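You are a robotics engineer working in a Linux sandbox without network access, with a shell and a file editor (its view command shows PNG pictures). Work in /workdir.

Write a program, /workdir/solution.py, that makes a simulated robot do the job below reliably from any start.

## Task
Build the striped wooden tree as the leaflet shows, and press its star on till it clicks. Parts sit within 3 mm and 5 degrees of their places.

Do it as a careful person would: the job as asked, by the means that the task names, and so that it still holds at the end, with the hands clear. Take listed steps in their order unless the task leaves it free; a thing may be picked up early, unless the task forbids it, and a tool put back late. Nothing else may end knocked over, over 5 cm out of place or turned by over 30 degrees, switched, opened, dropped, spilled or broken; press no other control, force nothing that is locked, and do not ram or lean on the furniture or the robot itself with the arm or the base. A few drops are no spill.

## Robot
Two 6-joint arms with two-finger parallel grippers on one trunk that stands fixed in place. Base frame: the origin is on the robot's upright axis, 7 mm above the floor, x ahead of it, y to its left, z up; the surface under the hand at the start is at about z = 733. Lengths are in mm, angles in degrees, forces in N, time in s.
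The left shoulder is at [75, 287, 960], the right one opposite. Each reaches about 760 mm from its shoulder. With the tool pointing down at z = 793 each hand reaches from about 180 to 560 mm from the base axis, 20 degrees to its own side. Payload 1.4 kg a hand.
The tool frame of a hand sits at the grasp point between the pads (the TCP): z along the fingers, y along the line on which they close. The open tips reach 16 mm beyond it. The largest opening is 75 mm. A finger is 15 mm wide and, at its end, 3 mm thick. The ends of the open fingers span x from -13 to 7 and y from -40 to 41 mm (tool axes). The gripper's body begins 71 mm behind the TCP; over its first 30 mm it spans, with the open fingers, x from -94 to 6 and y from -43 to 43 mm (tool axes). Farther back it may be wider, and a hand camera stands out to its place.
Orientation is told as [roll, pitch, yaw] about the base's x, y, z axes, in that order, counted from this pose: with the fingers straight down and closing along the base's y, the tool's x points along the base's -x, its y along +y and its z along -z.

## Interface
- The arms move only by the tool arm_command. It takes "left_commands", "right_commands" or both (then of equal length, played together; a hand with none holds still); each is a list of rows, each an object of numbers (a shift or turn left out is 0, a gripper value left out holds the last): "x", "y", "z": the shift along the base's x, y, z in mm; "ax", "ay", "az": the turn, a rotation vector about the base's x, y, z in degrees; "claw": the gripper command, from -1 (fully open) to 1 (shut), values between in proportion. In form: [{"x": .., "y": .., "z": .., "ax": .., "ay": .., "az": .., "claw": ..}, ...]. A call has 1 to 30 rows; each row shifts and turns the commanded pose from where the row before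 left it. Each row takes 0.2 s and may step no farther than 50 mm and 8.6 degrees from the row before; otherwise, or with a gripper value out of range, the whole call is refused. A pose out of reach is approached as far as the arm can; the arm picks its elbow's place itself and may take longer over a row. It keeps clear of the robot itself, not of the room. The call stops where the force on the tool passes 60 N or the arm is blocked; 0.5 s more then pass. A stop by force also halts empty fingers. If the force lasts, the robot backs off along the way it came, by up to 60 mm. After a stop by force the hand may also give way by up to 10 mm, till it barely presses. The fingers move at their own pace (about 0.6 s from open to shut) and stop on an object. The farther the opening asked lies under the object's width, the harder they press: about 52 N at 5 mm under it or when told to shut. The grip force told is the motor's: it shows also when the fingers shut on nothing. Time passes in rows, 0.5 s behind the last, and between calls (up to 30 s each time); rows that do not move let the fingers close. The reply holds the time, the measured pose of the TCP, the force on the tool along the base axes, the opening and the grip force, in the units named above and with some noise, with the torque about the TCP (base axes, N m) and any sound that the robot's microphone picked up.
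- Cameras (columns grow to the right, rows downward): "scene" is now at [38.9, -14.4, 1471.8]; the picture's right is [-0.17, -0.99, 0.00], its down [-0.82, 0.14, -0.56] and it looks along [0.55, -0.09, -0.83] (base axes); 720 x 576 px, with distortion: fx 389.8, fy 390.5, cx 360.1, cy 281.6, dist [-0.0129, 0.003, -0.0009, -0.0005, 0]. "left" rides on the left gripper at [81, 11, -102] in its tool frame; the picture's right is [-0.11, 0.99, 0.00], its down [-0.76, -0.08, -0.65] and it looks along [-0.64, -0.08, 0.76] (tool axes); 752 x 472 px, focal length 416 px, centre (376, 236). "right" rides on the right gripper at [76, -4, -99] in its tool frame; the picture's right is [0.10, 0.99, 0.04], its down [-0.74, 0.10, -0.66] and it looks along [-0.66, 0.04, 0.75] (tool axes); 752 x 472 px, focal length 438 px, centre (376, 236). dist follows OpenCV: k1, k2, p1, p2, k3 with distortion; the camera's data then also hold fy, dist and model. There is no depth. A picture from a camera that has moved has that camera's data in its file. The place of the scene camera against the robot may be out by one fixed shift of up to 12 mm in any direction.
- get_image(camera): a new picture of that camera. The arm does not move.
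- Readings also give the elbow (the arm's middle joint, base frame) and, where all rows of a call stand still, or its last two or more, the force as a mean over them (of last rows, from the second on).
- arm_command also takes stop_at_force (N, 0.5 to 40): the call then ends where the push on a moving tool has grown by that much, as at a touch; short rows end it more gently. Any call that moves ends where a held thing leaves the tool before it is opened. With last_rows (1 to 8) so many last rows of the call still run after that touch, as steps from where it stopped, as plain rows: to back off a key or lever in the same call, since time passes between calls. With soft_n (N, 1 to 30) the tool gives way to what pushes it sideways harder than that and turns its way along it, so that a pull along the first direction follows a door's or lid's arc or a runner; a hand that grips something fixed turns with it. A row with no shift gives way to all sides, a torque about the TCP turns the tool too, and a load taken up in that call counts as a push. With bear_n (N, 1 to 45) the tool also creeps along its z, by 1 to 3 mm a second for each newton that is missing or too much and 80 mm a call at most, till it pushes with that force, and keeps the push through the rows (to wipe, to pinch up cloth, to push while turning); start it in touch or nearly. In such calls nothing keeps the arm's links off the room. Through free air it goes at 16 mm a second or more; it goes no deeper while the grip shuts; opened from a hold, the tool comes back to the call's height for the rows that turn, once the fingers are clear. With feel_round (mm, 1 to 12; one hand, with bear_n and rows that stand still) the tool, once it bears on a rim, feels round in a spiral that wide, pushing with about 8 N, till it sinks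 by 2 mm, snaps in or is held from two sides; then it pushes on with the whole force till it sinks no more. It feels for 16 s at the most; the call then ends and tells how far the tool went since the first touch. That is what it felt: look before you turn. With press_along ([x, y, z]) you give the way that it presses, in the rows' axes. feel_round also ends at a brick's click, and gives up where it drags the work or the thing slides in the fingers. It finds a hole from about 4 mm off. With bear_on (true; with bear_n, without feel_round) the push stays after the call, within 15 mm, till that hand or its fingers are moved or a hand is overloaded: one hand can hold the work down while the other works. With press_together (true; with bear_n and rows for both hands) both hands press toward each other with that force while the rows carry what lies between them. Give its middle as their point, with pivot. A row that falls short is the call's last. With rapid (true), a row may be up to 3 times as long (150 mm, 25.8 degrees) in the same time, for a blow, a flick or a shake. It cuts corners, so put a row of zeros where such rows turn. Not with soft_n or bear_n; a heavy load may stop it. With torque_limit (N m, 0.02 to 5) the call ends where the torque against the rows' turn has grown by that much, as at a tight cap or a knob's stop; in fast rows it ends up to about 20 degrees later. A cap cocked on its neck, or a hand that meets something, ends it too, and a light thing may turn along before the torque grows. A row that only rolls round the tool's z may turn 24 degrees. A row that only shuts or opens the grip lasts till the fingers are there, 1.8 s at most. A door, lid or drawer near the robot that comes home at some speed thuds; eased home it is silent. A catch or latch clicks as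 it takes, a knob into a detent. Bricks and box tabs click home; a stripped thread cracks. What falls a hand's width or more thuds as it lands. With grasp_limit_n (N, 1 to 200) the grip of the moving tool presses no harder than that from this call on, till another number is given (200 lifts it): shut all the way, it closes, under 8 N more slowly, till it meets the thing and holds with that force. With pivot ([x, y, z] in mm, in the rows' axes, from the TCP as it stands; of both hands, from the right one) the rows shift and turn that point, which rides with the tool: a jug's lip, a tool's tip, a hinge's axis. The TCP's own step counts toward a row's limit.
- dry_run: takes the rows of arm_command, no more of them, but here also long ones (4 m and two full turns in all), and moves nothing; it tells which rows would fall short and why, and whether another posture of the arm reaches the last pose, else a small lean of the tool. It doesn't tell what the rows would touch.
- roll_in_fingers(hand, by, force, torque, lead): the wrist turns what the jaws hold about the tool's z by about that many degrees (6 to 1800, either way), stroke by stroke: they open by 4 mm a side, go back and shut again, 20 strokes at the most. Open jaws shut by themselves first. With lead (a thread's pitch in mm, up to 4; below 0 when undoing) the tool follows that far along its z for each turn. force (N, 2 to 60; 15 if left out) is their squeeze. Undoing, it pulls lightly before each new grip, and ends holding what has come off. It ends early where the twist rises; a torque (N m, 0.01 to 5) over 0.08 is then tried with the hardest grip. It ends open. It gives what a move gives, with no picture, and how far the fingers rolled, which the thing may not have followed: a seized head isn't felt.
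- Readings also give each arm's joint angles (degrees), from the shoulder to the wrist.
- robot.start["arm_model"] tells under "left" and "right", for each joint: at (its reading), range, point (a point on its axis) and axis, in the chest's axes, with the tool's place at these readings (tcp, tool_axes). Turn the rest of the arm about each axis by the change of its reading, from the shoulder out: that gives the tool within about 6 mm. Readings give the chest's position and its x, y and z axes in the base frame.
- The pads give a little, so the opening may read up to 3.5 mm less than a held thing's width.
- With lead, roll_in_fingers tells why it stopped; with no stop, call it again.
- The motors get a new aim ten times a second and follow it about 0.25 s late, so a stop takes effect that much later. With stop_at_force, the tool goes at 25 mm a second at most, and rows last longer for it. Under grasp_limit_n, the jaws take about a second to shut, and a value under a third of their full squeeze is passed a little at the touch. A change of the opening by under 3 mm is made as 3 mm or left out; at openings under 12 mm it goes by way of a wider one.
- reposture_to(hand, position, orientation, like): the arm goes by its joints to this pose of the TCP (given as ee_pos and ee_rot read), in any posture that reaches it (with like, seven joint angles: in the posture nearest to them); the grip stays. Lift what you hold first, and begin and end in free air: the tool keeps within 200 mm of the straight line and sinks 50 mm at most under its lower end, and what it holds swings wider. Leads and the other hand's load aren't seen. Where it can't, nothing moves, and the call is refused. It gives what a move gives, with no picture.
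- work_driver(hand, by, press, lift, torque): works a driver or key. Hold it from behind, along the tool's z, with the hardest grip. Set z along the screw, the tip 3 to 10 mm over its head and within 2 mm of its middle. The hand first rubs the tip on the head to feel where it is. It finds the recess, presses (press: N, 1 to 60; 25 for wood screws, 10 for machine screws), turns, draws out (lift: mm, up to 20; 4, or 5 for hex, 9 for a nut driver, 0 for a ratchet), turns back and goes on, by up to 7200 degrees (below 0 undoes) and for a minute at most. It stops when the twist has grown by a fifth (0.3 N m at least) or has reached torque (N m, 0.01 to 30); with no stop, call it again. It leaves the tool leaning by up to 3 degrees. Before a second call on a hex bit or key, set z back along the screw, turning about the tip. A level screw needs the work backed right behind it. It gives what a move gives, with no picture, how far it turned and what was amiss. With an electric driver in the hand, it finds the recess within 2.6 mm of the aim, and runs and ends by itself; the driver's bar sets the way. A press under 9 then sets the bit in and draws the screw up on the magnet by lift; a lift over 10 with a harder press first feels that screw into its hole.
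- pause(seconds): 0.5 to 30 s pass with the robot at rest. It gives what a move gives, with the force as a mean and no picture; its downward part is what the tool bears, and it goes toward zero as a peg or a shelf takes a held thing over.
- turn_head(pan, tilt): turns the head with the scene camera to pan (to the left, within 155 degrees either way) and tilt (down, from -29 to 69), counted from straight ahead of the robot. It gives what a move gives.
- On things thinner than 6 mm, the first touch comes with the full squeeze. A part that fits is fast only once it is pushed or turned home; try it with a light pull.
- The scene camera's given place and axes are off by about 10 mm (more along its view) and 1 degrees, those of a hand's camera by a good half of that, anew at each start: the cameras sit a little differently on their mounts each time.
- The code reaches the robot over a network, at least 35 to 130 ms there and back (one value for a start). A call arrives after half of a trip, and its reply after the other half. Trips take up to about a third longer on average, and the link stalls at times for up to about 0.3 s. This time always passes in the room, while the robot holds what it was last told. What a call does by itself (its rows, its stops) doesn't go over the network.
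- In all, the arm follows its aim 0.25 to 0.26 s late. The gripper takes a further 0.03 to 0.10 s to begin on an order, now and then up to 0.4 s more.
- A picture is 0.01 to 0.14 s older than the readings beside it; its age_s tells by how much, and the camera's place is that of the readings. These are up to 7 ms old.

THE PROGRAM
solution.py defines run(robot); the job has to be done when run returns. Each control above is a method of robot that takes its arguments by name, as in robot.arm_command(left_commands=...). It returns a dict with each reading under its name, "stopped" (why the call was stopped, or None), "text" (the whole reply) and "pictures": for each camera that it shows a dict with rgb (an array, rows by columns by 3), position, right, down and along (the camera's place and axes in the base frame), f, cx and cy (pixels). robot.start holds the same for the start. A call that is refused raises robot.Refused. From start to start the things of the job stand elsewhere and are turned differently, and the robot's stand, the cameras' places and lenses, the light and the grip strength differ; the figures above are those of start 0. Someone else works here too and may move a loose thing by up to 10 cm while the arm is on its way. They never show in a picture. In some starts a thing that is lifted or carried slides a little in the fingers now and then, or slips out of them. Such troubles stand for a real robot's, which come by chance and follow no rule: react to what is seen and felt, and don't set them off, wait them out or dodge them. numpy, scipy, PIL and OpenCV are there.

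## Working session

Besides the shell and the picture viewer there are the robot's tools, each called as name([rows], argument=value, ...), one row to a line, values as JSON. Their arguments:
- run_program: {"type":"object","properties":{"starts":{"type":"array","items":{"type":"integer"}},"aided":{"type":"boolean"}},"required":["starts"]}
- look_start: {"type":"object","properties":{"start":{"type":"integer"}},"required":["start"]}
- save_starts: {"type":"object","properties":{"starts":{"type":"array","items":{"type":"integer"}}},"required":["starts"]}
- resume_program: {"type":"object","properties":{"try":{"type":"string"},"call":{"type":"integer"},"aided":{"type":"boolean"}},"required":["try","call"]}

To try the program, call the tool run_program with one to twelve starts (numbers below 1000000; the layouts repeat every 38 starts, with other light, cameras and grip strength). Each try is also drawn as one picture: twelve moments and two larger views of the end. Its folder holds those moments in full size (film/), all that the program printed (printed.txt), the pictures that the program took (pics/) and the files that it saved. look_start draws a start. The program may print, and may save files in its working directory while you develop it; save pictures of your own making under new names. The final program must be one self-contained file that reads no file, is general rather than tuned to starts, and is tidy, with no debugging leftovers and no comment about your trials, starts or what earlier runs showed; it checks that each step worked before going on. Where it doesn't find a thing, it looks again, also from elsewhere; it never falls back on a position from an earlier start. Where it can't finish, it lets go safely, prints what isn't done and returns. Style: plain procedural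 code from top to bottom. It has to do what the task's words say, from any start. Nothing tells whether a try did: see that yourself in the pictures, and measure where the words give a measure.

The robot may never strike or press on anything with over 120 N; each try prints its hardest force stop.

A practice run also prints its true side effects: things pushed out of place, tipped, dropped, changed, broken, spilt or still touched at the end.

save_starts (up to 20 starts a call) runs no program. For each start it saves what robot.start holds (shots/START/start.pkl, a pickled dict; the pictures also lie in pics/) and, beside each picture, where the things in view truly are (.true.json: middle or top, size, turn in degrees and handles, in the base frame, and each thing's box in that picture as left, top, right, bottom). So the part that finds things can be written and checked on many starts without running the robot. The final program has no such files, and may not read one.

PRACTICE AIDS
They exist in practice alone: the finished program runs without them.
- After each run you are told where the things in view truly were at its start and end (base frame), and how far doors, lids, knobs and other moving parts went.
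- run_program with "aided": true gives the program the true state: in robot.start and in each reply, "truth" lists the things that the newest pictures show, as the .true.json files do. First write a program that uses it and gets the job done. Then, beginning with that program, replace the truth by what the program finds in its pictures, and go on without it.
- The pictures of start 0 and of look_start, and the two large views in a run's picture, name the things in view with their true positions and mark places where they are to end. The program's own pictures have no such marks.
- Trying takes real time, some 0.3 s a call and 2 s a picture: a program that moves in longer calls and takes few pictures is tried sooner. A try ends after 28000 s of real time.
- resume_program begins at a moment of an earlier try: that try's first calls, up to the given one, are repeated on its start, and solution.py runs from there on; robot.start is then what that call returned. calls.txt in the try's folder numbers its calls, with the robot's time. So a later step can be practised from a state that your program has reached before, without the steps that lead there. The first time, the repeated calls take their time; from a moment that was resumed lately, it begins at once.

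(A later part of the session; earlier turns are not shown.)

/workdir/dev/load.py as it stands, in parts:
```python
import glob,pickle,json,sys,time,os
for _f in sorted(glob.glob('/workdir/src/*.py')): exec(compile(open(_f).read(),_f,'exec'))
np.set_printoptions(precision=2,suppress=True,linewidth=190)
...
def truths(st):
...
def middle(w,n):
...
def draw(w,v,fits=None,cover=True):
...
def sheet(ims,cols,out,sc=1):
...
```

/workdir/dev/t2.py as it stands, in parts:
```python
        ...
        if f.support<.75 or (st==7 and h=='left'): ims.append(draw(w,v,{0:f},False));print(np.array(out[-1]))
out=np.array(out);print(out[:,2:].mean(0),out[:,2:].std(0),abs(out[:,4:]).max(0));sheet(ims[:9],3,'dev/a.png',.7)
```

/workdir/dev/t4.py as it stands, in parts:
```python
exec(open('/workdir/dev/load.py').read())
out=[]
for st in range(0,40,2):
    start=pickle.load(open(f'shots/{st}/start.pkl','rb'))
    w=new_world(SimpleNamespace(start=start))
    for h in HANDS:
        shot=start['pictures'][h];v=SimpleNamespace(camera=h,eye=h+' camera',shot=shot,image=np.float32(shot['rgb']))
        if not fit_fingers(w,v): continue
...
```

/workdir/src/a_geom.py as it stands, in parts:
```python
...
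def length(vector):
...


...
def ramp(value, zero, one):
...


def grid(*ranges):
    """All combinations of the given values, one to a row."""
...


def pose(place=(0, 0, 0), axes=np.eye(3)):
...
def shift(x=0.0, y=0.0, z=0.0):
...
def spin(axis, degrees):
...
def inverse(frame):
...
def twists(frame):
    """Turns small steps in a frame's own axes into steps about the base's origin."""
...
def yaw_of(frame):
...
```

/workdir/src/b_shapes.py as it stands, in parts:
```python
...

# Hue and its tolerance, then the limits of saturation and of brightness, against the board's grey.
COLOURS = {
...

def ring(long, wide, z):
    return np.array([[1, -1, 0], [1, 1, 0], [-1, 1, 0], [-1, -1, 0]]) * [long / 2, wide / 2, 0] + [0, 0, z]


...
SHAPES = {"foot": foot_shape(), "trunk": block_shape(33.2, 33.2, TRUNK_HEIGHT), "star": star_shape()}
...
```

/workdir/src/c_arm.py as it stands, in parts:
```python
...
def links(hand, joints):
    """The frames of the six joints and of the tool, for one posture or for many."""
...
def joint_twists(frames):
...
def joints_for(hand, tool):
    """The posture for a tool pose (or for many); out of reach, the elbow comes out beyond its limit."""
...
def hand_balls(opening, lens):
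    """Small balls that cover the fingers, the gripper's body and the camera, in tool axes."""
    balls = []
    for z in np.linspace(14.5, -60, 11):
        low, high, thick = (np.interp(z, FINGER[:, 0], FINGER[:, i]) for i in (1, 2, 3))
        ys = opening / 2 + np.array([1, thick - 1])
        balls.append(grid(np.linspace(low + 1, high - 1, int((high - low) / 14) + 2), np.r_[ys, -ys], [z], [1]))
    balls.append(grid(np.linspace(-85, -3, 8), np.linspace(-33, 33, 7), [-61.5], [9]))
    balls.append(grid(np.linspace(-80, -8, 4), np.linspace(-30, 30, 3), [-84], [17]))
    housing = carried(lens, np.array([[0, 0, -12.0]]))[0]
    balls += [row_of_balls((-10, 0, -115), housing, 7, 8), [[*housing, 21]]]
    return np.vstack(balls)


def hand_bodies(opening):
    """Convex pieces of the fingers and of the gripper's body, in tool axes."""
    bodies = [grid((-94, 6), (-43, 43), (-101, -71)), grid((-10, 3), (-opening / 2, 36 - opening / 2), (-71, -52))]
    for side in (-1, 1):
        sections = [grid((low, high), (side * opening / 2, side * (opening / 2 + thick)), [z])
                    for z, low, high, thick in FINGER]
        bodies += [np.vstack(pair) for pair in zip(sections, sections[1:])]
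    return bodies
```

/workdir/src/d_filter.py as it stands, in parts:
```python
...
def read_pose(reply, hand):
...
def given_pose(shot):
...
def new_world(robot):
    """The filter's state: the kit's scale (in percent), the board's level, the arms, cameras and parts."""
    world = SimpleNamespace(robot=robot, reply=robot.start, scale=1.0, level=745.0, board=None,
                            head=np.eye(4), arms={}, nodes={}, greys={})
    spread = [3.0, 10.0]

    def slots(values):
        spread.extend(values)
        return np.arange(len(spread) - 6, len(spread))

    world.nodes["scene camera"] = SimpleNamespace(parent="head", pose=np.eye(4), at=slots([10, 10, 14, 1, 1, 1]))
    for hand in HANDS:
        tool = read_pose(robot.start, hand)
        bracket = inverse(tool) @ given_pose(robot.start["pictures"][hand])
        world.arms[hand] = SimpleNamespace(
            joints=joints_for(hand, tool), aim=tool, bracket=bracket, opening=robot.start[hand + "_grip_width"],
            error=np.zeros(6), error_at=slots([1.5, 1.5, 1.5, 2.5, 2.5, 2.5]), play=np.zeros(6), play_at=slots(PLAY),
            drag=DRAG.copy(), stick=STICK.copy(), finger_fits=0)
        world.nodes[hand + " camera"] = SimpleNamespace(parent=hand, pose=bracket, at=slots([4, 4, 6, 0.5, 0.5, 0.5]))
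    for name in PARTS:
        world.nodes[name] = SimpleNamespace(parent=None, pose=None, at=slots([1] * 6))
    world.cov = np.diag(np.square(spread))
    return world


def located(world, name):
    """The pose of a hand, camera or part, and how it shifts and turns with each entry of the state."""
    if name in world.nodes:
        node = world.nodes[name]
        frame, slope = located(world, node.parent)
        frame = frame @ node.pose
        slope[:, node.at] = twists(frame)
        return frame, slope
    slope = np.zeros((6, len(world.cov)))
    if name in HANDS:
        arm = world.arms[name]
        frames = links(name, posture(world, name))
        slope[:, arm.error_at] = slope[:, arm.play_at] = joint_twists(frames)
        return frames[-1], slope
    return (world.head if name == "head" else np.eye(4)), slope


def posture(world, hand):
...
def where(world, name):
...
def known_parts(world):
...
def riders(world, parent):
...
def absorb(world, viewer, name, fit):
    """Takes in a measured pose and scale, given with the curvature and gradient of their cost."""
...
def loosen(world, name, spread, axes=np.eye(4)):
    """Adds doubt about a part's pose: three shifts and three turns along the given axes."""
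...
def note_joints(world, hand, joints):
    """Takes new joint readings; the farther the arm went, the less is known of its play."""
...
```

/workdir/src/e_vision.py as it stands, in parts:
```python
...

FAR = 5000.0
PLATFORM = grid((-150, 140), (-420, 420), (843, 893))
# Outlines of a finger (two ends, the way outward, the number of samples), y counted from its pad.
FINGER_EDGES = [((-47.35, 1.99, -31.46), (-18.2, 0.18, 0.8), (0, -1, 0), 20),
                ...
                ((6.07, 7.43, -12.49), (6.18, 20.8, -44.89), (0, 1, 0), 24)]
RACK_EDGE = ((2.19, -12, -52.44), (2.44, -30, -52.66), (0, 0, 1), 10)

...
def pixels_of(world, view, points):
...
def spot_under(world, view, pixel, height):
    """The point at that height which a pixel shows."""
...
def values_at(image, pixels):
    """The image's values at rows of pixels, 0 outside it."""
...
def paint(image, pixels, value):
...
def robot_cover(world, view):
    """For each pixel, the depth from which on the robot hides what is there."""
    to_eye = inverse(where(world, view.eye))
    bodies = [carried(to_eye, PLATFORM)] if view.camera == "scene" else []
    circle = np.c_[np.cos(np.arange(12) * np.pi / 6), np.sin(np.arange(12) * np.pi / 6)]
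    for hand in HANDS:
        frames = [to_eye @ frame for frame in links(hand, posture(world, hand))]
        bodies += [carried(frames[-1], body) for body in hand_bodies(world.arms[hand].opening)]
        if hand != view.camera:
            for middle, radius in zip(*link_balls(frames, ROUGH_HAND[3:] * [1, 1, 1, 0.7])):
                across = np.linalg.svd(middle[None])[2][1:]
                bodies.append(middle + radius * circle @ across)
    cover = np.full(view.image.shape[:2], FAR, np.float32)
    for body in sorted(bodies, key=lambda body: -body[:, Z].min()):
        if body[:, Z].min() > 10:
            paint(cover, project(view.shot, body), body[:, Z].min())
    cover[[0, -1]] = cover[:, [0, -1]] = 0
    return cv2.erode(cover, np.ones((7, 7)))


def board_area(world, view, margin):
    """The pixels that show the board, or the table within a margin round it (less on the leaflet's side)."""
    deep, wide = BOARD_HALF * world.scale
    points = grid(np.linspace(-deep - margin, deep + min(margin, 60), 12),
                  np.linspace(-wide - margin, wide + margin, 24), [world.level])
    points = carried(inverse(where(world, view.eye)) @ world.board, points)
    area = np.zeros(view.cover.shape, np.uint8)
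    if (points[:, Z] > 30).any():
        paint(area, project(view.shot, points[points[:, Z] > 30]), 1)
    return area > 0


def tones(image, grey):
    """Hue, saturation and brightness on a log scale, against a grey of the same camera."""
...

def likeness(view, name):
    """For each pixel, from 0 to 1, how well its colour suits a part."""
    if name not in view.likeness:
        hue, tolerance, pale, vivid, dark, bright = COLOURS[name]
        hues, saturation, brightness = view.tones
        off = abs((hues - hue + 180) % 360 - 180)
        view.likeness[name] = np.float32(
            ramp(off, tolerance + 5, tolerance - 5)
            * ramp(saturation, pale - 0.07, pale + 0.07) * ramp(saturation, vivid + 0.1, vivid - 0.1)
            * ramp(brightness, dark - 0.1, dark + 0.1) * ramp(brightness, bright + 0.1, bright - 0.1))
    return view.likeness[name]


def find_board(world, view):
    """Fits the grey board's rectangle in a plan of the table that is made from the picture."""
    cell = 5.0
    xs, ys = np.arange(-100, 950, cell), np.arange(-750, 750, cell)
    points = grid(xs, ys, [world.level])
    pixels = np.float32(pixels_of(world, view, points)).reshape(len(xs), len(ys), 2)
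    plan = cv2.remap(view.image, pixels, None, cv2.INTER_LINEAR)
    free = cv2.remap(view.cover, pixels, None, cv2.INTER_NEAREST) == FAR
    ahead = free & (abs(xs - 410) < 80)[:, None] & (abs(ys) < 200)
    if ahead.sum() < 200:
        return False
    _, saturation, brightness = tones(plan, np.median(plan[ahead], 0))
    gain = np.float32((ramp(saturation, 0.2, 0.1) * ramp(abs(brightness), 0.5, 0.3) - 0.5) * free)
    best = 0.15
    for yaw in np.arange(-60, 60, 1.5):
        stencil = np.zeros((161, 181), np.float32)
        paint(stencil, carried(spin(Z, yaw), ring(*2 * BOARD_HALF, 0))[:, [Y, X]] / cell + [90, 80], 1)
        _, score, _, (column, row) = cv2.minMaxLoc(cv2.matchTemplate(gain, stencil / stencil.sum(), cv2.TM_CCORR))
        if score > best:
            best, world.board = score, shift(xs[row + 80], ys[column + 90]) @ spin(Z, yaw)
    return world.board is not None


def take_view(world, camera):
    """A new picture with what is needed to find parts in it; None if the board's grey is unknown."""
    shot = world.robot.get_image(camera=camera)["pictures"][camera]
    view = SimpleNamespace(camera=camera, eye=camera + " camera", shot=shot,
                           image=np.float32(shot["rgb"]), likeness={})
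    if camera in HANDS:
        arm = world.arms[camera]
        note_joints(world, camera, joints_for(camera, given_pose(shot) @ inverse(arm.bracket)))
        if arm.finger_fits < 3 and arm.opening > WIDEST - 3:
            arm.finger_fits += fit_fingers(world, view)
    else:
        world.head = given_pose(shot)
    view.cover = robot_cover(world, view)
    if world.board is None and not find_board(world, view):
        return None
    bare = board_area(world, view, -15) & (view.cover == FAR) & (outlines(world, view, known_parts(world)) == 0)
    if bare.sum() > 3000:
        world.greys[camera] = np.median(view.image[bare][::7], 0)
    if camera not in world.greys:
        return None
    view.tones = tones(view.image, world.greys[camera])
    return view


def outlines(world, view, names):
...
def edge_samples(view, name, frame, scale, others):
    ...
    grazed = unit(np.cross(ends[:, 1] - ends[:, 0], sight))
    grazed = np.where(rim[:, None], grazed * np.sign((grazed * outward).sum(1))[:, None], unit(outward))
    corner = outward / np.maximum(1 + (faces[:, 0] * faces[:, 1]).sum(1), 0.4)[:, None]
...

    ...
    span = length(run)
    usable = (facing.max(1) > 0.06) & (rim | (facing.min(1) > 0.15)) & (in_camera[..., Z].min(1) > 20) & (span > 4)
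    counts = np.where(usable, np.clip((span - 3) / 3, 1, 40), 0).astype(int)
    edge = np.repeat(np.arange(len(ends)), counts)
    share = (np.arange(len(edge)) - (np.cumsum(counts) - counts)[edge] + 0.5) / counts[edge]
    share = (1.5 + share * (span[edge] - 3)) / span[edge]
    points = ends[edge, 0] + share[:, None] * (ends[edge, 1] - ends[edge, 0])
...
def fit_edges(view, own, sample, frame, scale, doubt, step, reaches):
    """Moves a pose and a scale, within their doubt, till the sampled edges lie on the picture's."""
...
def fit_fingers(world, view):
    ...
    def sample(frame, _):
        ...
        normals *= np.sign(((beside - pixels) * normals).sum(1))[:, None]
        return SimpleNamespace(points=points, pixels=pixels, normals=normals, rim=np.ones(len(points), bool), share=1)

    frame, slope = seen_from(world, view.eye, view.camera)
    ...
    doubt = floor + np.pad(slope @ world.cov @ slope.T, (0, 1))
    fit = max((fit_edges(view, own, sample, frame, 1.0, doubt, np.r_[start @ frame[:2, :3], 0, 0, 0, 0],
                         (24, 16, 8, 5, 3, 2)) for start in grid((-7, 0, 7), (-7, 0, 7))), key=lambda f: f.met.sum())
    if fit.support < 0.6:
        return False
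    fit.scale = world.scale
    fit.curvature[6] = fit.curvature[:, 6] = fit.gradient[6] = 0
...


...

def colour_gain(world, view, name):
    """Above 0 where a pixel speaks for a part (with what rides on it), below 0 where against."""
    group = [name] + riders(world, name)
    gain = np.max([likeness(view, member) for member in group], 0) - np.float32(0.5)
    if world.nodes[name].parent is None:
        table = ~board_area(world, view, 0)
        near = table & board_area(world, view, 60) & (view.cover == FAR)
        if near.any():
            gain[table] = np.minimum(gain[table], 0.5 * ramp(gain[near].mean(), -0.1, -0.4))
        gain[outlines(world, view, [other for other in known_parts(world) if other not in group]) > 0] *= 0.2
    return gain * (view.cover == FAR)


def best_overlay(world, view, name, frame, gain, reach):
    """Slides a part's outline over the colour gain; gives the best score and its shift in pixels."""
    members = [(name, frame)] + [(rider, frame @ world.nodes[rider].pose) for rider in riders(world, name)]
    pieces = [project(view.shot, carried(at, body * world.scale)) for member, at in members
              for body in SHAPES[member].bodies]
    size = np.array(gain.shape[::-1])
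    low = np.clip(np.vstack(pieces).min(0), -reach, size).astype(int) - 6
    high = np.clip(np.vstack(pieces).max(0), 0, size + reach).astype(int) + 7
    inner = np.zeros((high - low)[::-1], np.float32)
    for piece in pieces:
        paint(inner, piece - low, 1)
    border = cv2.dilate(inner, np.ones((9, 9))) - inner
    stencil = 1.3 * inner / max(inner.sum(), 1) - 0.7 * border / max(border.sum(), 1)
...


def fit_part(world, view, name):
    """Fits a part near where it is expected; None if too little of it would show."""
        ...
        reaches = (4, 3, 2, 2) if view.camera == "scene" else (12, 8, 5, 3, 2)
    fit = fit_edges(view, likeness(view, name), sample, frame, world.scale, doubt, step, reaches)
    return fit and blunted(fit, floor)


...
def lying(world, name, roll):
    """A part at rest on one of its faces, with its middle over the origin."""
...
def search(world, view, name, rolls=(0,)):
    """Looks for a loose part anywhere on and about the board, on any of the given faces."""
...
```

```bash
cd /workdir && cat > dev/ed.py <<'EOF'
import glob
def rep(a,b,n=1):
    hits=[(f,open(f).read()) for f in sorted(glob.glob('/workdir/src/*.py'))]
    hits=[(f,s) for f,s in hits if a in s]
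    c=sum(s.count(a) for f,s in hits)
    if c==0 or (n and c!=n): print('!!! MATCHES',c,repr(a[:90]));return
    for f,s in hits: open(f,'w').write(s.replace(a,b))
def func(name,text):
    """replace a whole top-level function"""
    import re
    for f in sorted(glob.glob('/workdir/src/*.py')):
        s=open(f).read();m=re.search(r'^def %s\(.*?(?=\n\n\n|\Z)'%name,s,re.S|re.M)
        if m:
            t=text.strip('\n');rest=s[m.end():]
            if not t: s=(s[:m.start()].rstrip('\n')+(rest or '\n'))
            else: s=s[:m.start()]+t+(rest or '\n')
            open(f,'w').write(s);return
    print('!!! NO FUNC',name)
EOF
python - <<'EOF'
exec(open('/workdir/dev/ed.py').read())
rep("RACK_EDGE = ((2.19, -12, -52.44), (2.44, -30, -52.66), (0, 0, 1), 10)","RACK_EDGE = ((6, -10, -64), (6, -27, -64), (0, 0, 1), 10)")
rep("grid((-10, 3), (-opening / 2, 36 - opening / 2), (-71, -52))","grid((-10, 6), (-opening / 2, 36 - opening / 2), (-71, -64))")
rep("np.linspace(-33, 33, 7), [-61.5], [9])","np.linspace(-33, 33, 7), [-72], [9])")
rep("""    fit = max((fit_edges(view, own, sample, frame, 1.0, doubt, np.r_[start @ frame[:2, :3], 0, 0, 0, 0],
                         (24, 16, 8, 5, 3, 2)) for start in grid((-7, 0, 7), (-7, 0, 7))), key=lambda f: f.met.sum())
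    if fit.support < 0.6:
        return False
""","""    for start in grid((0, -14, 14), (0, -7, 7), (0, -7, 7)):
        fit = fit_edges(view, own, sample, frame, 1.0, doubt, np.pad(start @ frame[:3, :3], (0, 4)), (24, 16, 8, 5, 3, 2))
        if fit.support > 0.7:
            break
    else:
        return False
""")
rep("""        return SimpleNamespace(points=points, pixels=pixels, normals=normals, rim=np.ones(len(points), bool), share=1)
""","""        shown = ((pixels > 3) & (pixels + 4 < view.image.shape[1::-1])).all(1)
        return SimpleNamespace(points=points[shown], pixels=pixels[shown], normals=normals[shown],
                               rim=shown[shown], share=shown.mean())
""")
rep("slots([4, 4, 6, 0.5, 0.5, 0.5]))","slots([4, 4, 8, 0.5, 0.5, 0.5]))\n        world.nodes[hand + \" stand\"] = SimpleNamespace(parent=None, pose=np.eye(4), at=slots([12, 12, 8] + [0.02] * 3))")
rep("slots([1.5, 1.5, 1.5, 2.5, 2.5, 2.5])","slots([0.6, 0.6, 0.9, 2.5, 2.5, 2.5])")
rep("""    world.cov = np.diag(np.square(spread))
""","""    world.cov = np.diag(np.square(spread))
    for hand in HANDS:
        near_reading = np.diag([1 / 7.0 ** 2] * 3 + [0] * 4)
        absorb(world, None, hand, SimpleNamespace(frame=where(world, hand), scale=1, curvature=near_reading, gradient=0))
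""")
func('located','''
def located(world, name):
    """The pose of a hand, camera or part, and how it shifts and turns with each entry of the state."""
    if name in HANDS:
        arm = world.arms[name]
        frames, slope = true_links(world, name, arm.joints), located(world, name + " stand")[1]
        slope[:, arm.error_at] = slope[:, arm.play_at] = joint_twists(frames)
        return frames[-1], slope
    if name in world.nodes:
        node = world.nodes[name]
        frame, slope = located(world, node.parent)
        slope[:, node.at] = twists(frame @ node.pose)
        return frame @ node.pose, slope
    return (world.head if name == "head" else np.eye(4)), np.zeros((6, len(world.cov)))
''')
func('posture','''
def true_links(world, hand, joints):
    """Where an arm's links truly are at these joint readings."""
    arm = world.arms[hand]
    return [world.nodes[hand + " stand"].pose @ frame for frame in links(hand, joints + arm.error + arm.play)]


def readings_for(world, hand, tool):
    """The joint readings at which the tool truly has this pose."""
    arm = world.arms[hand]
    return joints_for(hand, inverse(world.nodes[hand + " stand"].pose) @ tool) - arm.error - arm.play
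''')
rep("links(hand, posture(world, hand))","true_links(world, hand, world.arms[hand].joints)")
rep("deep + min(margin, 60)","deep + min(margin, 45)")
rep("""        gain[outlines(world, view, [other""","""        gain = np.minimum(gain, board_area(world, view, 200))
        gain[outlines(world, view, [other""")
EOF
cat > dev/t5.py <<'EOF'
exec(open('/workdir/dev/load.py').read())
items=[(st,pickle.load(open(f'shots/{st}/start.pkl','rb')),None) for st in range(40)]
for f in glob.glob('runs/011_start*/log.pkl')+glob.glob('runs/009_start*/log.pkl'):
    st=int(f.split('start')[1].split('/')[0]);items.append((st,items[st][1],pickle.load(open(f,'rb'))[0]))
ims=[];sel=list(map(int,sys.argv[1:]))
for st,start,l in items:
    if sel and st not in sel: continue
    R=SimpleNamespace(start=start);w=new_world(R);T=truths(st)
    R.get_image=lambda camera:{'pictures':{camera:l['pic'] if l else start['pictures'][camera]}}
    if l:
        for h in HANDS: note_joints(w,h,joints_for(h,read_pose(l['read'],h)))
    v=take_view(w,'scene')
    if v is None: print(st,'no board');continue
    msg=[]
    if 'board' in T:
        e=np.r_[w.board[:2,3]-T['board']['centre'][:2],yaw_of(w.board)-T['board']['yaw']-90]
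        if length(e[:2])>45 or abs(e[2])>3: msg.append(('board',e))
    for n in SLATS+['star','foot','trunk']:
        ok=search(w,v,n)
        if n not in T:
            if ok: msg.append((n,'ghost?'))
            continue
        u=pixels_of(w,v,np.array([T[n]['centre']])*[1,1,0]+[0,0,755]+grid((-25,0,25),(-25,0,25),[0]));vis=(values_at(v.cover,u)==FAR).mean()
        if not ok:
            if vis>.8: msg.append((n,'missed'))
        else:
            e=np.r_[(middle(w,n)-T[n]['centre'])[:2],(yaw_of(where(w,n))-T[n]['yaw']+90)%180-90]
            if length(e[:2])>50 or abs(e[2])>12: msg.append((n,e.round(),round(vis,1)))
    if msg or sel: print(st,bool(l),*msg);ims.append(draw(w,v,{n:fit_part(w,v,n) for n in known_parts(w)})[150:450,100:640]);cv2.putText(ims[-1],str(st),(5,20),0,.7,(0,255,255),2)
if ims: sheet(ims[:12],3,'dev/a.png',1.15)
EOF
time python dev/t5.py
```

```text
0 False ('star', array([  5., -21.,  39.]), np.float64(1.0))
1 no board
2 False ('pink', 'missed')
3 False ('orange', 'missed')
4 False ('pink', 'missed') ('star', array([ -4.,  14., -43.]), np.float64(1.0)) ('trunk', array([-8.,  8., 29.]), np.float64(1.0))
6 False ('cream', array([-130., -517.,  -68.]), np.float64(0.0))
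8 no board
9 no board
10 False ('cream', array([  24., -509.,   40.]), np.float64(0.2))
11 no board
12 False ('red', array([-353.,  504.,   18.]), np.float64(1.0)) ('orange', 'missed') ('star', array([ 2., -9., 54.]), np.float64(1.0))
13 no board
15 False ('orange', 'missed')
16 no board
17 False ('orange', 'missed') ('trunk', array([  4.,   0., -24.]), np.float64(1.0))
19 False ('pink', 'missed')
20 False ('cream', array([-151.,  199.,   89.]), np.float64(0.1)) ('pink', 'missed') ('star', array([-8., -5., 16.]), np.float64(1.0)) ('trunk', 'missed')
21 False ('pink', 'missed') ('trunk', array([-181.,   -4.,   76.]), np.float64(1.0))
22 False ('cream', array([ 180., -302.,   -5.]), np.float64(0.0)) ('trunk', array([-149.,  313.,   79.]), np.float64(1.0))
23 False ('pink', 'missed')
25 False ('trunk', 'missed')
26 False ('board', array([ -55. ,   43. , -180.5])) ('trunk', 'missed')
27 False ('orange', 'missed') ('star', array([-14.,  -7.,  21.]), np.float64(1.0)) ('trunk', 'missed')
30 False ('star', array([ 23.,  16., -18.]), np.float64(1.0)) ('trunk', 'missed')
31 False ('pink', 'missed') ('trunk', array([-250., -202.,  -88.]), np.float64(1.0))
32 False ('cream', array([-329.,  324.,   -2.]), np.float64(1.0)) ('trunk', array([-92., 361., -88.]), np.float64(1.0))
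33 False ('cream', array([ 305., -321.,  -17.]), np.float64(0.1))
34 False ('pink', 'missed') ('foot', 'missed')
36 False ('pink', 'missed')
37 no board
38 False ('red', 'missed') ('orange', array([  30., -580.,   19.]), np.float64(0.0))
39 no board
18 True ('pink', 'missed')
3 True ('orange', 'missed')
21 True ('pink', 'missed') ('trunk', array([-179.,   18.,   78.]), np.float64(1.0))
1 True ('star', array([ 2.,  3., 14.]), np.float64(1.0))
5 True ('trunk', array([-277.,  246.,  -29.]), np.float64(1.0))
17 True ('orange', 'missed') ('trunk', array([-98., -77.,  -1.]), np.float64(1.0))
23 True ('pink', 'missed')
12 True ('red', array([-353.,  504.,   18.]), np.float64(1.0)) ('orange', 'missed') ('star', array([ -1., -11.,  45.]), np.float64(1.0))
9 True ('cream', array([ 18.,   7., -12.]), np.float64(1.0)) ('pink', array([  7.,  13., -16.]), np.float64(1.0)) ('trunk', 'missed')
2 True ('pink', 'missed')
real	0m38.655s
user	1m8.742s
sys	0m0.693s
```

View /workdir/dev/a.png

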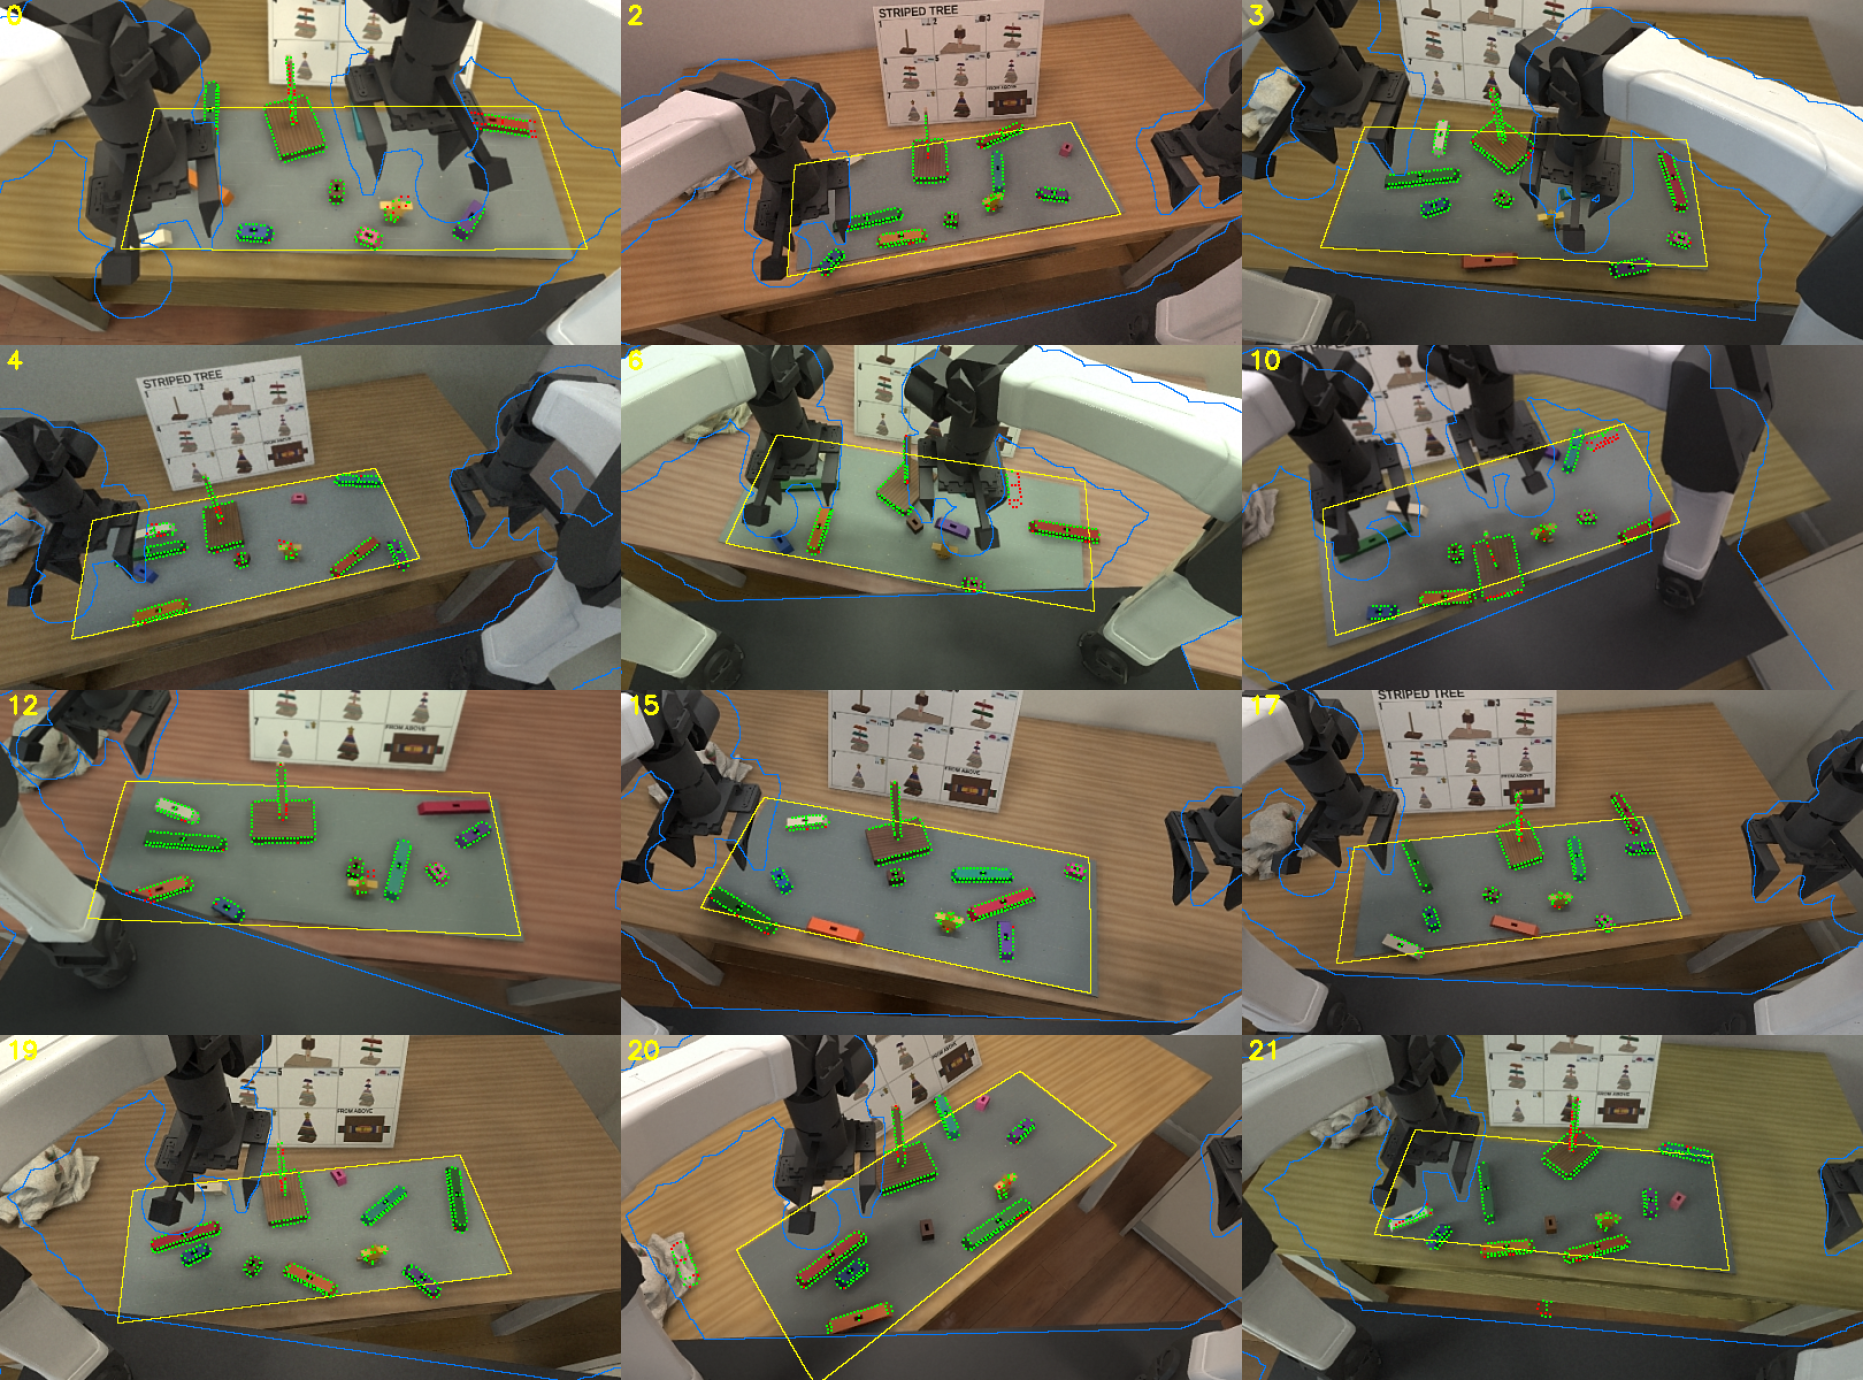

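```bash
cd /workdir && cat dev/col0.py | tail -8; cat > dev/t6.py <<'EOF'
exec(open('/workdir/dev/load.py').read())
C=pickle.load(open('dev/startcams.pkl','rb'));print(list(C.items())[0][0])
out={n:[] for n in PARTS}
for st in range(40):
    start=pickle.load(open(f'shots/{st}/start.pkl','rb'));T=truths(st)
    R=SimpleNamespace(start=start);w=new_world(R)
    R.get_image=lambda camera:{'pictures':{camera:start['pictures'][camera]}}
    if 'board' not in T or (st,'scene') not in C: continue
    w.scale=T['board']['size'][0]/780;w.level=T['board']['foot_top_z'][0]+6;w.board=shift(*T['board']['centre'][:2])@spin(Z,T['board']['yaw']+90)
    for n in PARTS:
        if n in T: w.nodes[n].pose=shift(*T[n]['centre'][:2],T[n]['foot_top_z'][0])@spin(Z,T[n]['yaw'])
    c=C[st,'scene'];c=c if np.shape(c)==(4,4) else c[0]
    w.nodes['scene camera'].pose=inverse(given_pose(start['pictures']['scene']))@c
    v=take_view(w,'scene')
    if v is None: continue
    for n in known_parts(w):
        m=(cv2.erode(outlines(w,v,[n]),np.ones((4,4)))>0)&(v.cover==FAR)
        if m.sum()>25:
            a=np.median((v.tones[1]*np.cos(np.radians(v.tones[0])))[m]);b=np.median((v.tones[1]*np.sin(np.radians(v.tones[0])))[m]);h=np.degrees(np.arctan2(b,a))
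            out[n].append((st,(h-COLOURS[n][0]+180)%360-180+COLOURS[n][0],np.hypot(a,b),np.median(v.tones[2][m]),np.percentile(abs((v.tones[0][m]-h+180)%360-180),90)))
for n,o in out.items():
    o=np.array(o);print('%-7s'%n,len(o),'hue',np.percentile(o[:,1],[0,10,50,90,100]).round(),'sat',np.percentile(o[:,2],[0,50,100]),'bri',np.percentile(o[:,3],[0,50,100]),'spread',np.percentile(o[:,4],[50,90]).round())
EOF
python dev/t6.py 2>&1 | tail -14
```

```text
            for n,b in bx.items():
                u=project(p,carried(C@P[n],SH[n]['corners']*s));o+=list(np.r_[u.min(0),u.max(0)]-b)
            return np.r_[o,x[:3]/15,x[3:]/4]
        r=least_squares(res,np.zeros(6),loss='soft_l1');r=least_squares(res,r.x,loss='cauchy')
        if st<6: print(st,c,r.x,np.median(abs(r.fun)).round(2),p.get('dist',''))
        rows.append((st,c,nudged(C0,r.x),np.median(abs(r.fun)),list(bx)))
print(models)
pickle.dump(rows,open('dev/startcams.pkl','wb'))
Traceback (most recent call last):
  File "/workdir/dev/t6.py", line 2, in <module>
    C=pickle.load(open('dev/startcams.pkl','rb'));print(list(C.items())[0][0])
                                                             ^^^^^^^
AttributeError: 'list' object has no attribute 'items'
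```

```bash
cd /workdir && sed -i "2s/.*/C={(r[0],r[1]):r[2] for r in pickle.load(open('dev\/startcams.pkl','rb'))}/" dev/t6.py && python dev/t6.py 2>&1 | tail -14
```

```text
foot    39 hue [13. 16. 23. 33. 35.] sat [0.31 0.45 0.67] bri [-0.23  0.02  0.31] spread [ 7. 10.]
trunk   39 hue [ 8. 11. 19. 26. 29.] sat [0.27 0.42 0.53] bri [-0.57 -0.35 -0.06] spread [5. 9.]
green   33 hue [110. 117. 127. 134. 140.] sat [0.24 0.38 0.66] bri [-0.74 -0.28  0.05] spread [ 6. 30.]
red     37 hue [-17. -13.   2.  15.  22.] sat [0.85 0.98 1.54] bri [-0.13  0.18  0.47] spread [2. 4.]
teal    32 hue [174. 175. 183. 188. 191.] sat [0.45 0.66 0.88] bri [-0.4   0.03  0.25] spread [2. 3.]
orange  37 hue [13. 20. 30. 38. 41.] sat [0.71 1.   1.72] bri [0.09 0.36 0.69] spread [4. 5.]
cream   26 hue [16. 25. 33. 39. 45.] sat [0.12 0.16 0.22] bri [-0.22  0.39  0.64] spread [4. 9.]
purple  38 hue [269. 272. 277. 281. 282.] sat [0.38 0.49 0.61] bri [-0.42 -0.07  0.22] spread [ 4. 12.]
blue    38 hue [211. 217. 223. 228. 230.] sat [0.49 0.66 0.91] bri [-0.42 -0.09  0.2 ] spread [4. 6.]
pink    36 hue [321. 326. 335. 343. 347.] sat [0.49 0.62 0.85] bri [-0.23  0.2   0.48] spread [3. 6.]
star    38 hue [41. 44. 49. 53. 55.] sat [0.76 1.01 1.5 ] bri [-0.2   0.17  0.47] spread [2. 3.]
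```

```bash
cd /workdir && python - <<'EOF'
exec(open('/workdir/dev/ed.py').read())
s=open('/workdir/src/b_shapes.py').read()
a=s.index('# Hue and its');b=s.index('def ring(')
s=s[:a]+'''# Hue, how far it may differ from kit to kit, and saturation, all against the board's grey.
COLOURS = {"foot": (24, 24, 0.45), "trunk": (19, 24, 0.42), "green": (127, 32, 0.38), "red": (2, 28, 1.05),
           "teal": (183, 20, 0.62), "orange": (28, 23, 1.1), "cream": (32, 32, 0.17), "purple": (276, 24, 0.49),
           "blue": (222, 20, 0.66), "pink": (334, 22, 0.64), "star": (49, 15, 1.05)}


'''+s[b:]
open('/workdir/src/b_shapes.py','w').write(s)
rep("arms={}, nodes={}, greys={})","arms={}, nodes={}, greys={}, colours=dict(COLOURS))")
func('likeness','''
def likeness(view, colour):
    """For each pixel, from 0 to 1, how well it suits a colour."""
    if colour not in view.likeness:
        hue, tolerance, vivid = colour
        hues, saturation, brightness = view.tones
        off = abs((hues - hue + 180) % 360 - 180)
        suits = ramp(off, tolerance + 4, tolerance - 4) * ramp(saturation, 0.35 * vivid, 0.6 * vivid)
        if vivid < PALE:
            suits = np.maximum(suits, ramp(view.image.max(-1), 235, 250))
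        view.likeness[colour] = np.float32(suits * ramp(saturation, 2.2 * vivid, 1.7 * vivid))
    return view.likeness[colour]


def colour_in(view, name, area):
    """The shade that a part has in an area of the picture, with a narrower tolerance."""
    hue, _, vivid = COLOURS[name]
    area = area & (likeness(view, COLOURS[name]) > 0.3)
    if area.sum() < 10:
        return COLOURS[name]
    return (hue + np.median((view.tones[0][area] - hue + 180) % 360 - 180), 8 + 3 / vivid,
            np.sqrt(vivid * np.median(view.tones[1][area])))
''')
rep("FAR = 5000.0\n","FAR = 5000.0\nPALE = 0.26\n")
func('colour_gain','''
def colour_gain(world, view, name):
    """Above 0 where a pixel speaks for a part (with what rides on it), below 0 where against."""
    group = [name] + riders(world, name)
    gain = np.max([likeness(view, world.colours[member]) for member in group], 0) - np.float32(0.5)
    if world.nodes[name].parent is None:
        gain = np.minimum(gain, view.ceiling)
        gain[outlines(world, view, [other for other in known_parts(world) if other not in group]) > 0] *= 0.2
    return gain * (view.cover == FAR)


def gain_ceiling(world, view):
    """How much a pixel may speak for a loose part: less off the board, and nothing where it looks like the table."""
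    on_board = board_area(world, view, -8)
    ceiling = np.where(on_board, 0.5, 0.35 * board_area(world, view, 160))
    table = board_area(world, view, 50) & ~board_area(world, view, 15) & (view.cover == FAR)
    if table.any():
        hue, vivid = np.median(view.tones[0][table]), np.median(view.tones[1][table])
        ceiling[~on_board & (abs(view.tones[0] - hue) < 8) & (abs(view.tones[1] - vivid) < 0.18)] = 0
    return np.float32(ceiling)
''')
rep("""    view.tones = tones(view.image, world.greys[camera])
""","""    view.tones = tones(view.image, world.greys[camera])
    view.ceiling = gain_ceiling(world, view)
""")
rep("""    inner = np.zeros((high - low)[::-1], np.float32)
    for piece in pieces:
        paint(inner, piece - low, 1)
""","""    fine = np.zeros(3 * (high - low)[::-1], np.float32)
    for piece in pieces:
        paint(fine, 3 * (piece - low) + 1, 1)
    inner = cv2.resize(fine, None, fx=1 / 3, fy=1 / 3, interpolation=cv2.INTER_AREA)
""")
rep("fit_edges(view, likeness(view, name), sample","fit_edges(view, likeness(view, world.colours[name]), sample")
rep("""    gain = np.float32((ramp(saturation, 0.2, 0.1) * ramp(abs(brightness), 0.5, 0.3) - 0.5) * free)
    best = 0.15
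""","""    gain = np.float32((ramp(saturation, 0.2, 0.1) * ramp(abs(brightness + 0.1), 0.6, 0.4) - 0.5) * free)
    gain, best = cv2.GaussianBlur(gain, (0, 0), 3), 0.1
""")
func('search','''
def guesses_for(world, view, name, rolls):
    """Poses (with score and shade) at which a part's outline covers a patch that may have its colour."""
    to_eye = inverse(where(world, view.eye))
    height = world.level + {"foot": 15, "star": 30}.get(name, 10)
    zoom = view.shot["f"] / max(where(world, view.eye)[Z, 3] - height, 150)
    world.colours[name] = COLOURS[name]
    heat = cv2.GaussianBlur(np.maximum(colour_gain(world, view, name), 0), (0, 0), zoom * (24 if name == "foot" else 8))
    rows, columns = np.indices(heat.shape)
    guesses = []
    for _ in range(6):
        _, warmth, _, peak = cv2.minMaxLoc(heat)
        if warmth < 0.08:
            break
        away = np.hypot(columns - peak[0], rows - peak[1]) / zoom
        reach = SHAPES[name].size[X] / 2 + 10
        heat[away < reach] = 0
        world.colours[name] = colour_in(view, name, away < 12)
        gain = colour_gain(world, view, name)
        spot = shift(*spot_under(world, view, np.array(peak), height)[:2])
        for roll in rolls:
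            turns = spin(Z, np.arange(0, 360 if roll == 90 else 180, 10)) @ lying(world, name, roll)
            scores, offsets = zip(*(best_overlay(world, view, name, to_eye @ spot @ turned, gain, int(zoom * reach))
                                    for turned in turns))
            for i in np.flatnonzero((scores >= np.roll(scores, 1)) & (scores > np.roll(scores, -1))):
                frame = shift(*spot_under(world, view, peak + offsets[i], height)[:2]) @ turns[i]
                guesses.append((scores[i], frame, world.colours[name]))
    guesses.sort(key=lambda guess: -guess[0])
    return [guess for guess in guesses[:3 + 2 * len(rolls)] if guess[0] > max(0.25, 0.7 * guesses[0][0])]


def search(world, view, name, rolls=(0,)):
    """Looks for a loose part anywhere on and about the board, on any of the given faces."""
    node = world.nodes[name]
    before = node.parent, node.pose, world.cov.copy(), world.colours[name]
    node.parent = None
    best, choice = 0, None
    for score, frame, colour in guesses_for(world, view, name, rolls):
        world.colours[name] = colour
        lay(world, name, frame)
        fit = fit_part(world, view, name)
        if fit and fit.support > 0.6 and fit.share > 0.5 and score + fit.met.mean() > best:
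            best, choice = score + fit.met.mean(), (frame, colour, fit)
    if choice is None:
        node.parent, node.pose, world.cov, world.colours[name] = before
        return False
    frame, world.colours[name], fit = choice
    lay(world, name, frame)
    loosen(world, name, [50, 50, 0, 0, 0, 20])
    absorb(world, view.eye, name, fit)
    return True
''')
EOF
time python dev/t5.py
```

```text
0 False ('orange', array([  41., -618.,   20.]), np.float64(0.0))
1 no board
2 False ('pink', 'missed')
3 False ('star', array([170.,  91., -27.]), np.float64(0.6))
6 False ('cream', array([-114., -225.,   78.]), np.float64(0.0))
7 False ('cream', array([ 41., 283.,  68.]), np.float64(0.0))
8 False ('cream', 'missed')
9 False ('trunk', 'missed')
10 False ('cream', array([-172., -121.,  -67.]), np.float64(0.2))
11 no board
12 False ('star', 'missed')
13 False ('cream', array([-32.,  -2., -13.]), np.float64(0.7))
16 no board
18 False ('pink', 'missed')
19 False ('pink', 'missed')
20 False ('pink', 'missed') ('trunk', 'missed')
21 False ('trunk', 'missed')
23 False ('pink', 'missed')
26 False ('board', array([ -55. ,   53. , -180.5]))
31 False ('pink', 'missed')
32 False ('cream', array([-179., -133.,   63.]), np.float64(1.0)) ('pink', array([ 5., -2., 90.]), np.float64(0.7))
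34 False ('board', array([-28.,  18.,  -7.])) ('pink', 'missed')
35 False ('red', array([-142.,  -90.,    6.]), np.float64(0.0)) ('orange', array([ 241., -179.,  -26.]), np.float64(0.9))
36 False ('cream', array([ -70., -214.,  -42.]), np.float64(0.0)) ('pink', 'missed')
37 False ('orange', array([ 165., -252.,  -62.]), np.float64(0.2)) ('trunk', 'missed')
38 False ('orange', array([  29., -581.,   19.]), np.float64(0.0))
39 no board
18 True ('pink', 'missed')
21 True ('pink', 'missed') ('trunk', 'missed')
23 True ('pink', 'missed')
12 True ('star', array([ -2.,  -7., -17.]), np.float64(1.0)) ('trunk', array([  1., -10.,  86.]), np.float64(1.0))
9 True ('trunk', 'missed')
2 True ('pink', 'missed')
real	1m19.147s
user	1m59.882s
sys	0m0.662s
```

View /workdir/dev/a.png

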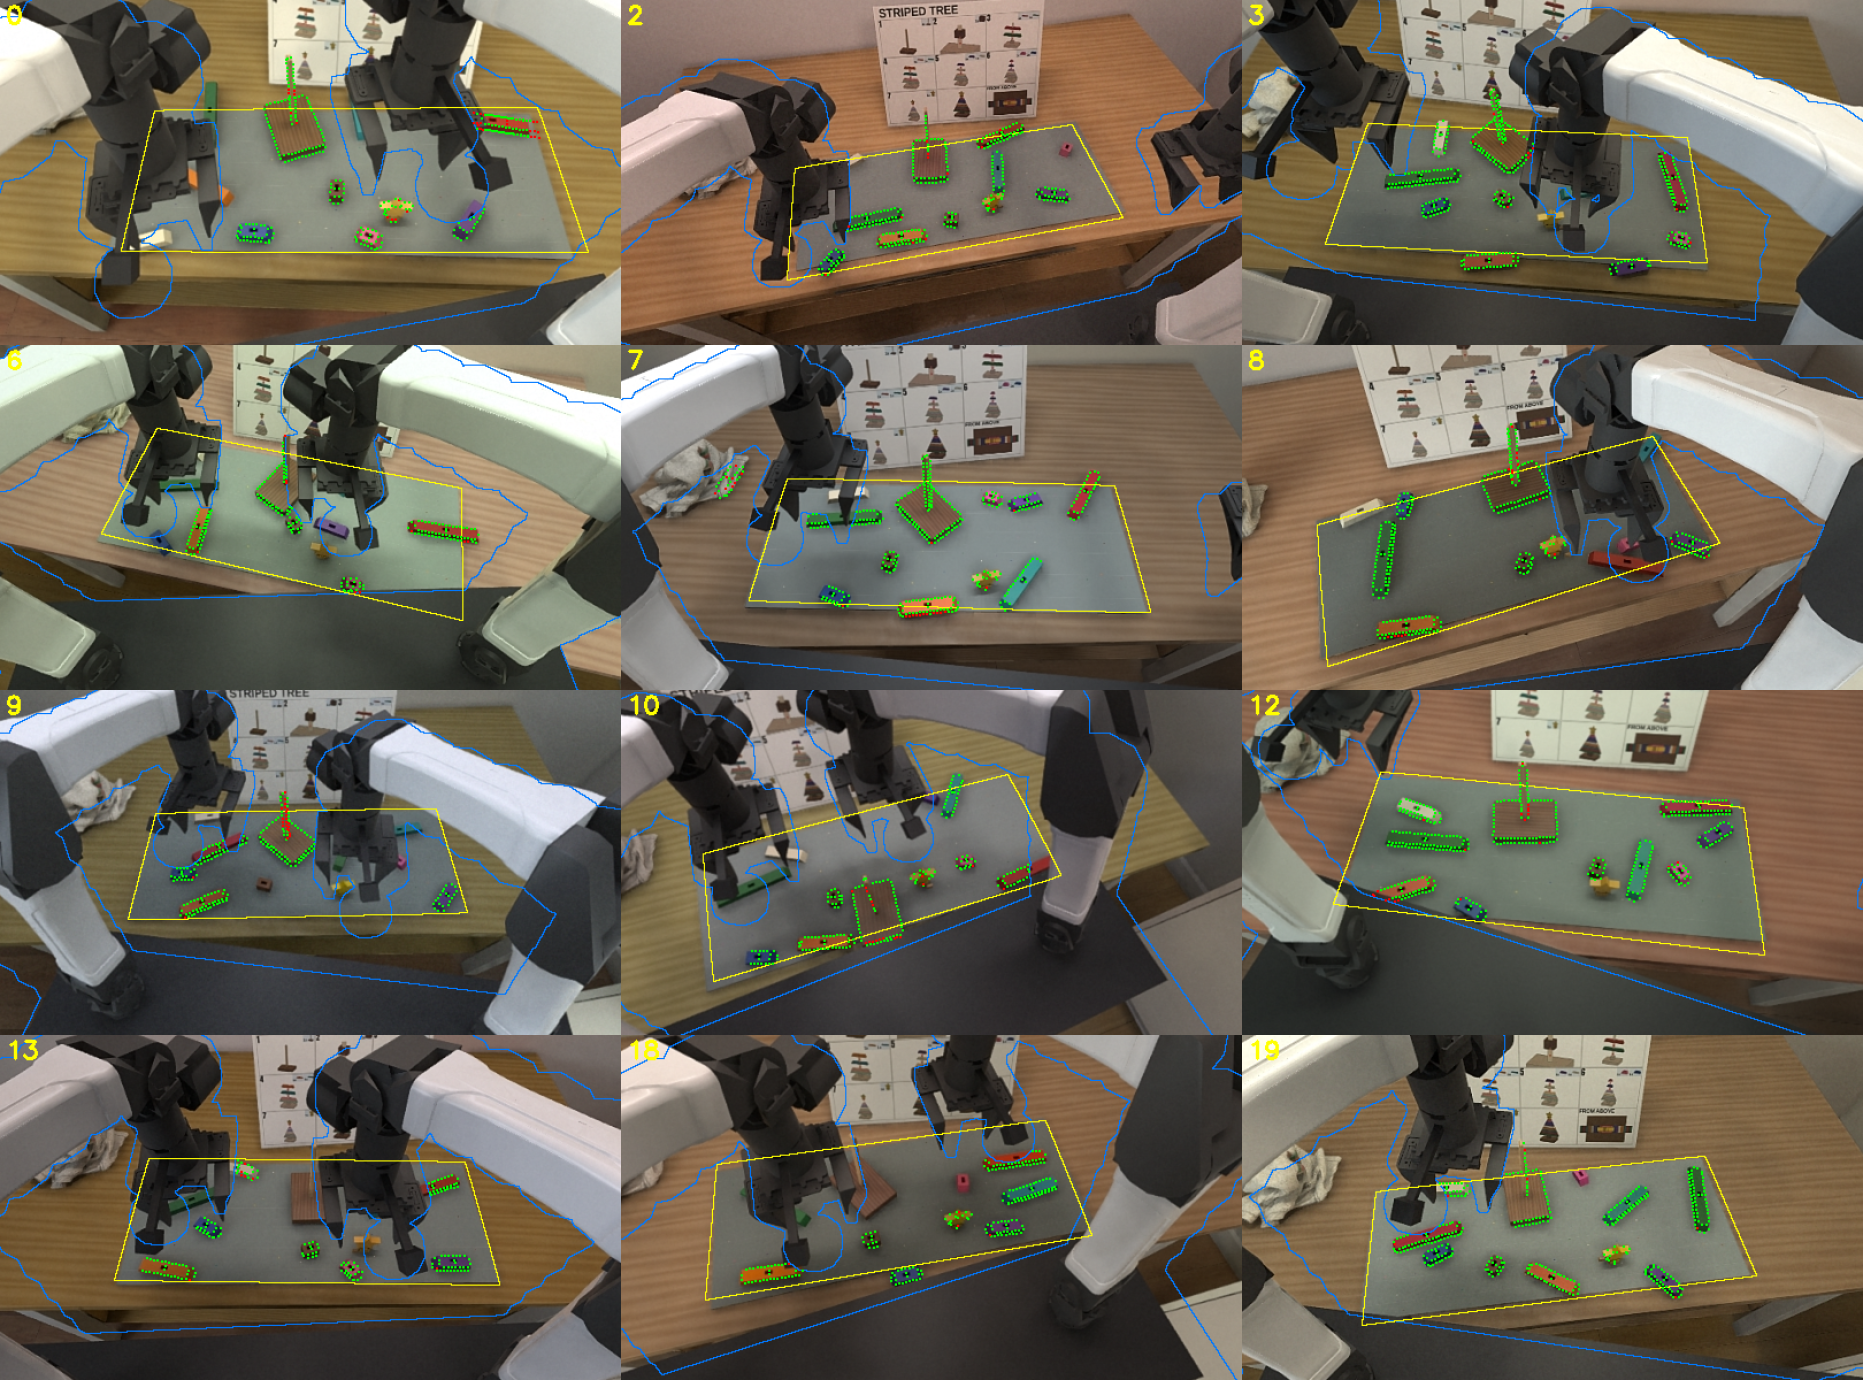

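```bash
cd /workdir && python - <<'EOF'
exec(open('/workdir/dev/ed.py').read())
rep("& (span > 4)\n","& (span > 3)\n")
rep("np.clip((span - 3) / 3, 1, 40)","np.minimum(span / 2, 1.6 * span ** 0.65)")
rep("share = (1.5 + share * (span[edge] - 3)) / span[edge]","share = (1 + share * (span[edge] - 2)) / span[edge]")
EOF
time python dev/t5.py 2 18 21 23 12 9 8
```

```text
2 False
8 False ('cream', 'missed')
9 False ('cream', array([-283., -690.,   49.]), np.float64(0.3))
12 False
18 False
21 False
23 False
18 True
21 True
23 True
12 True ('star', 'missed')
9 True
2 True
real	0m26.721s
user	0m37.705s
sys	0m0.412s
```

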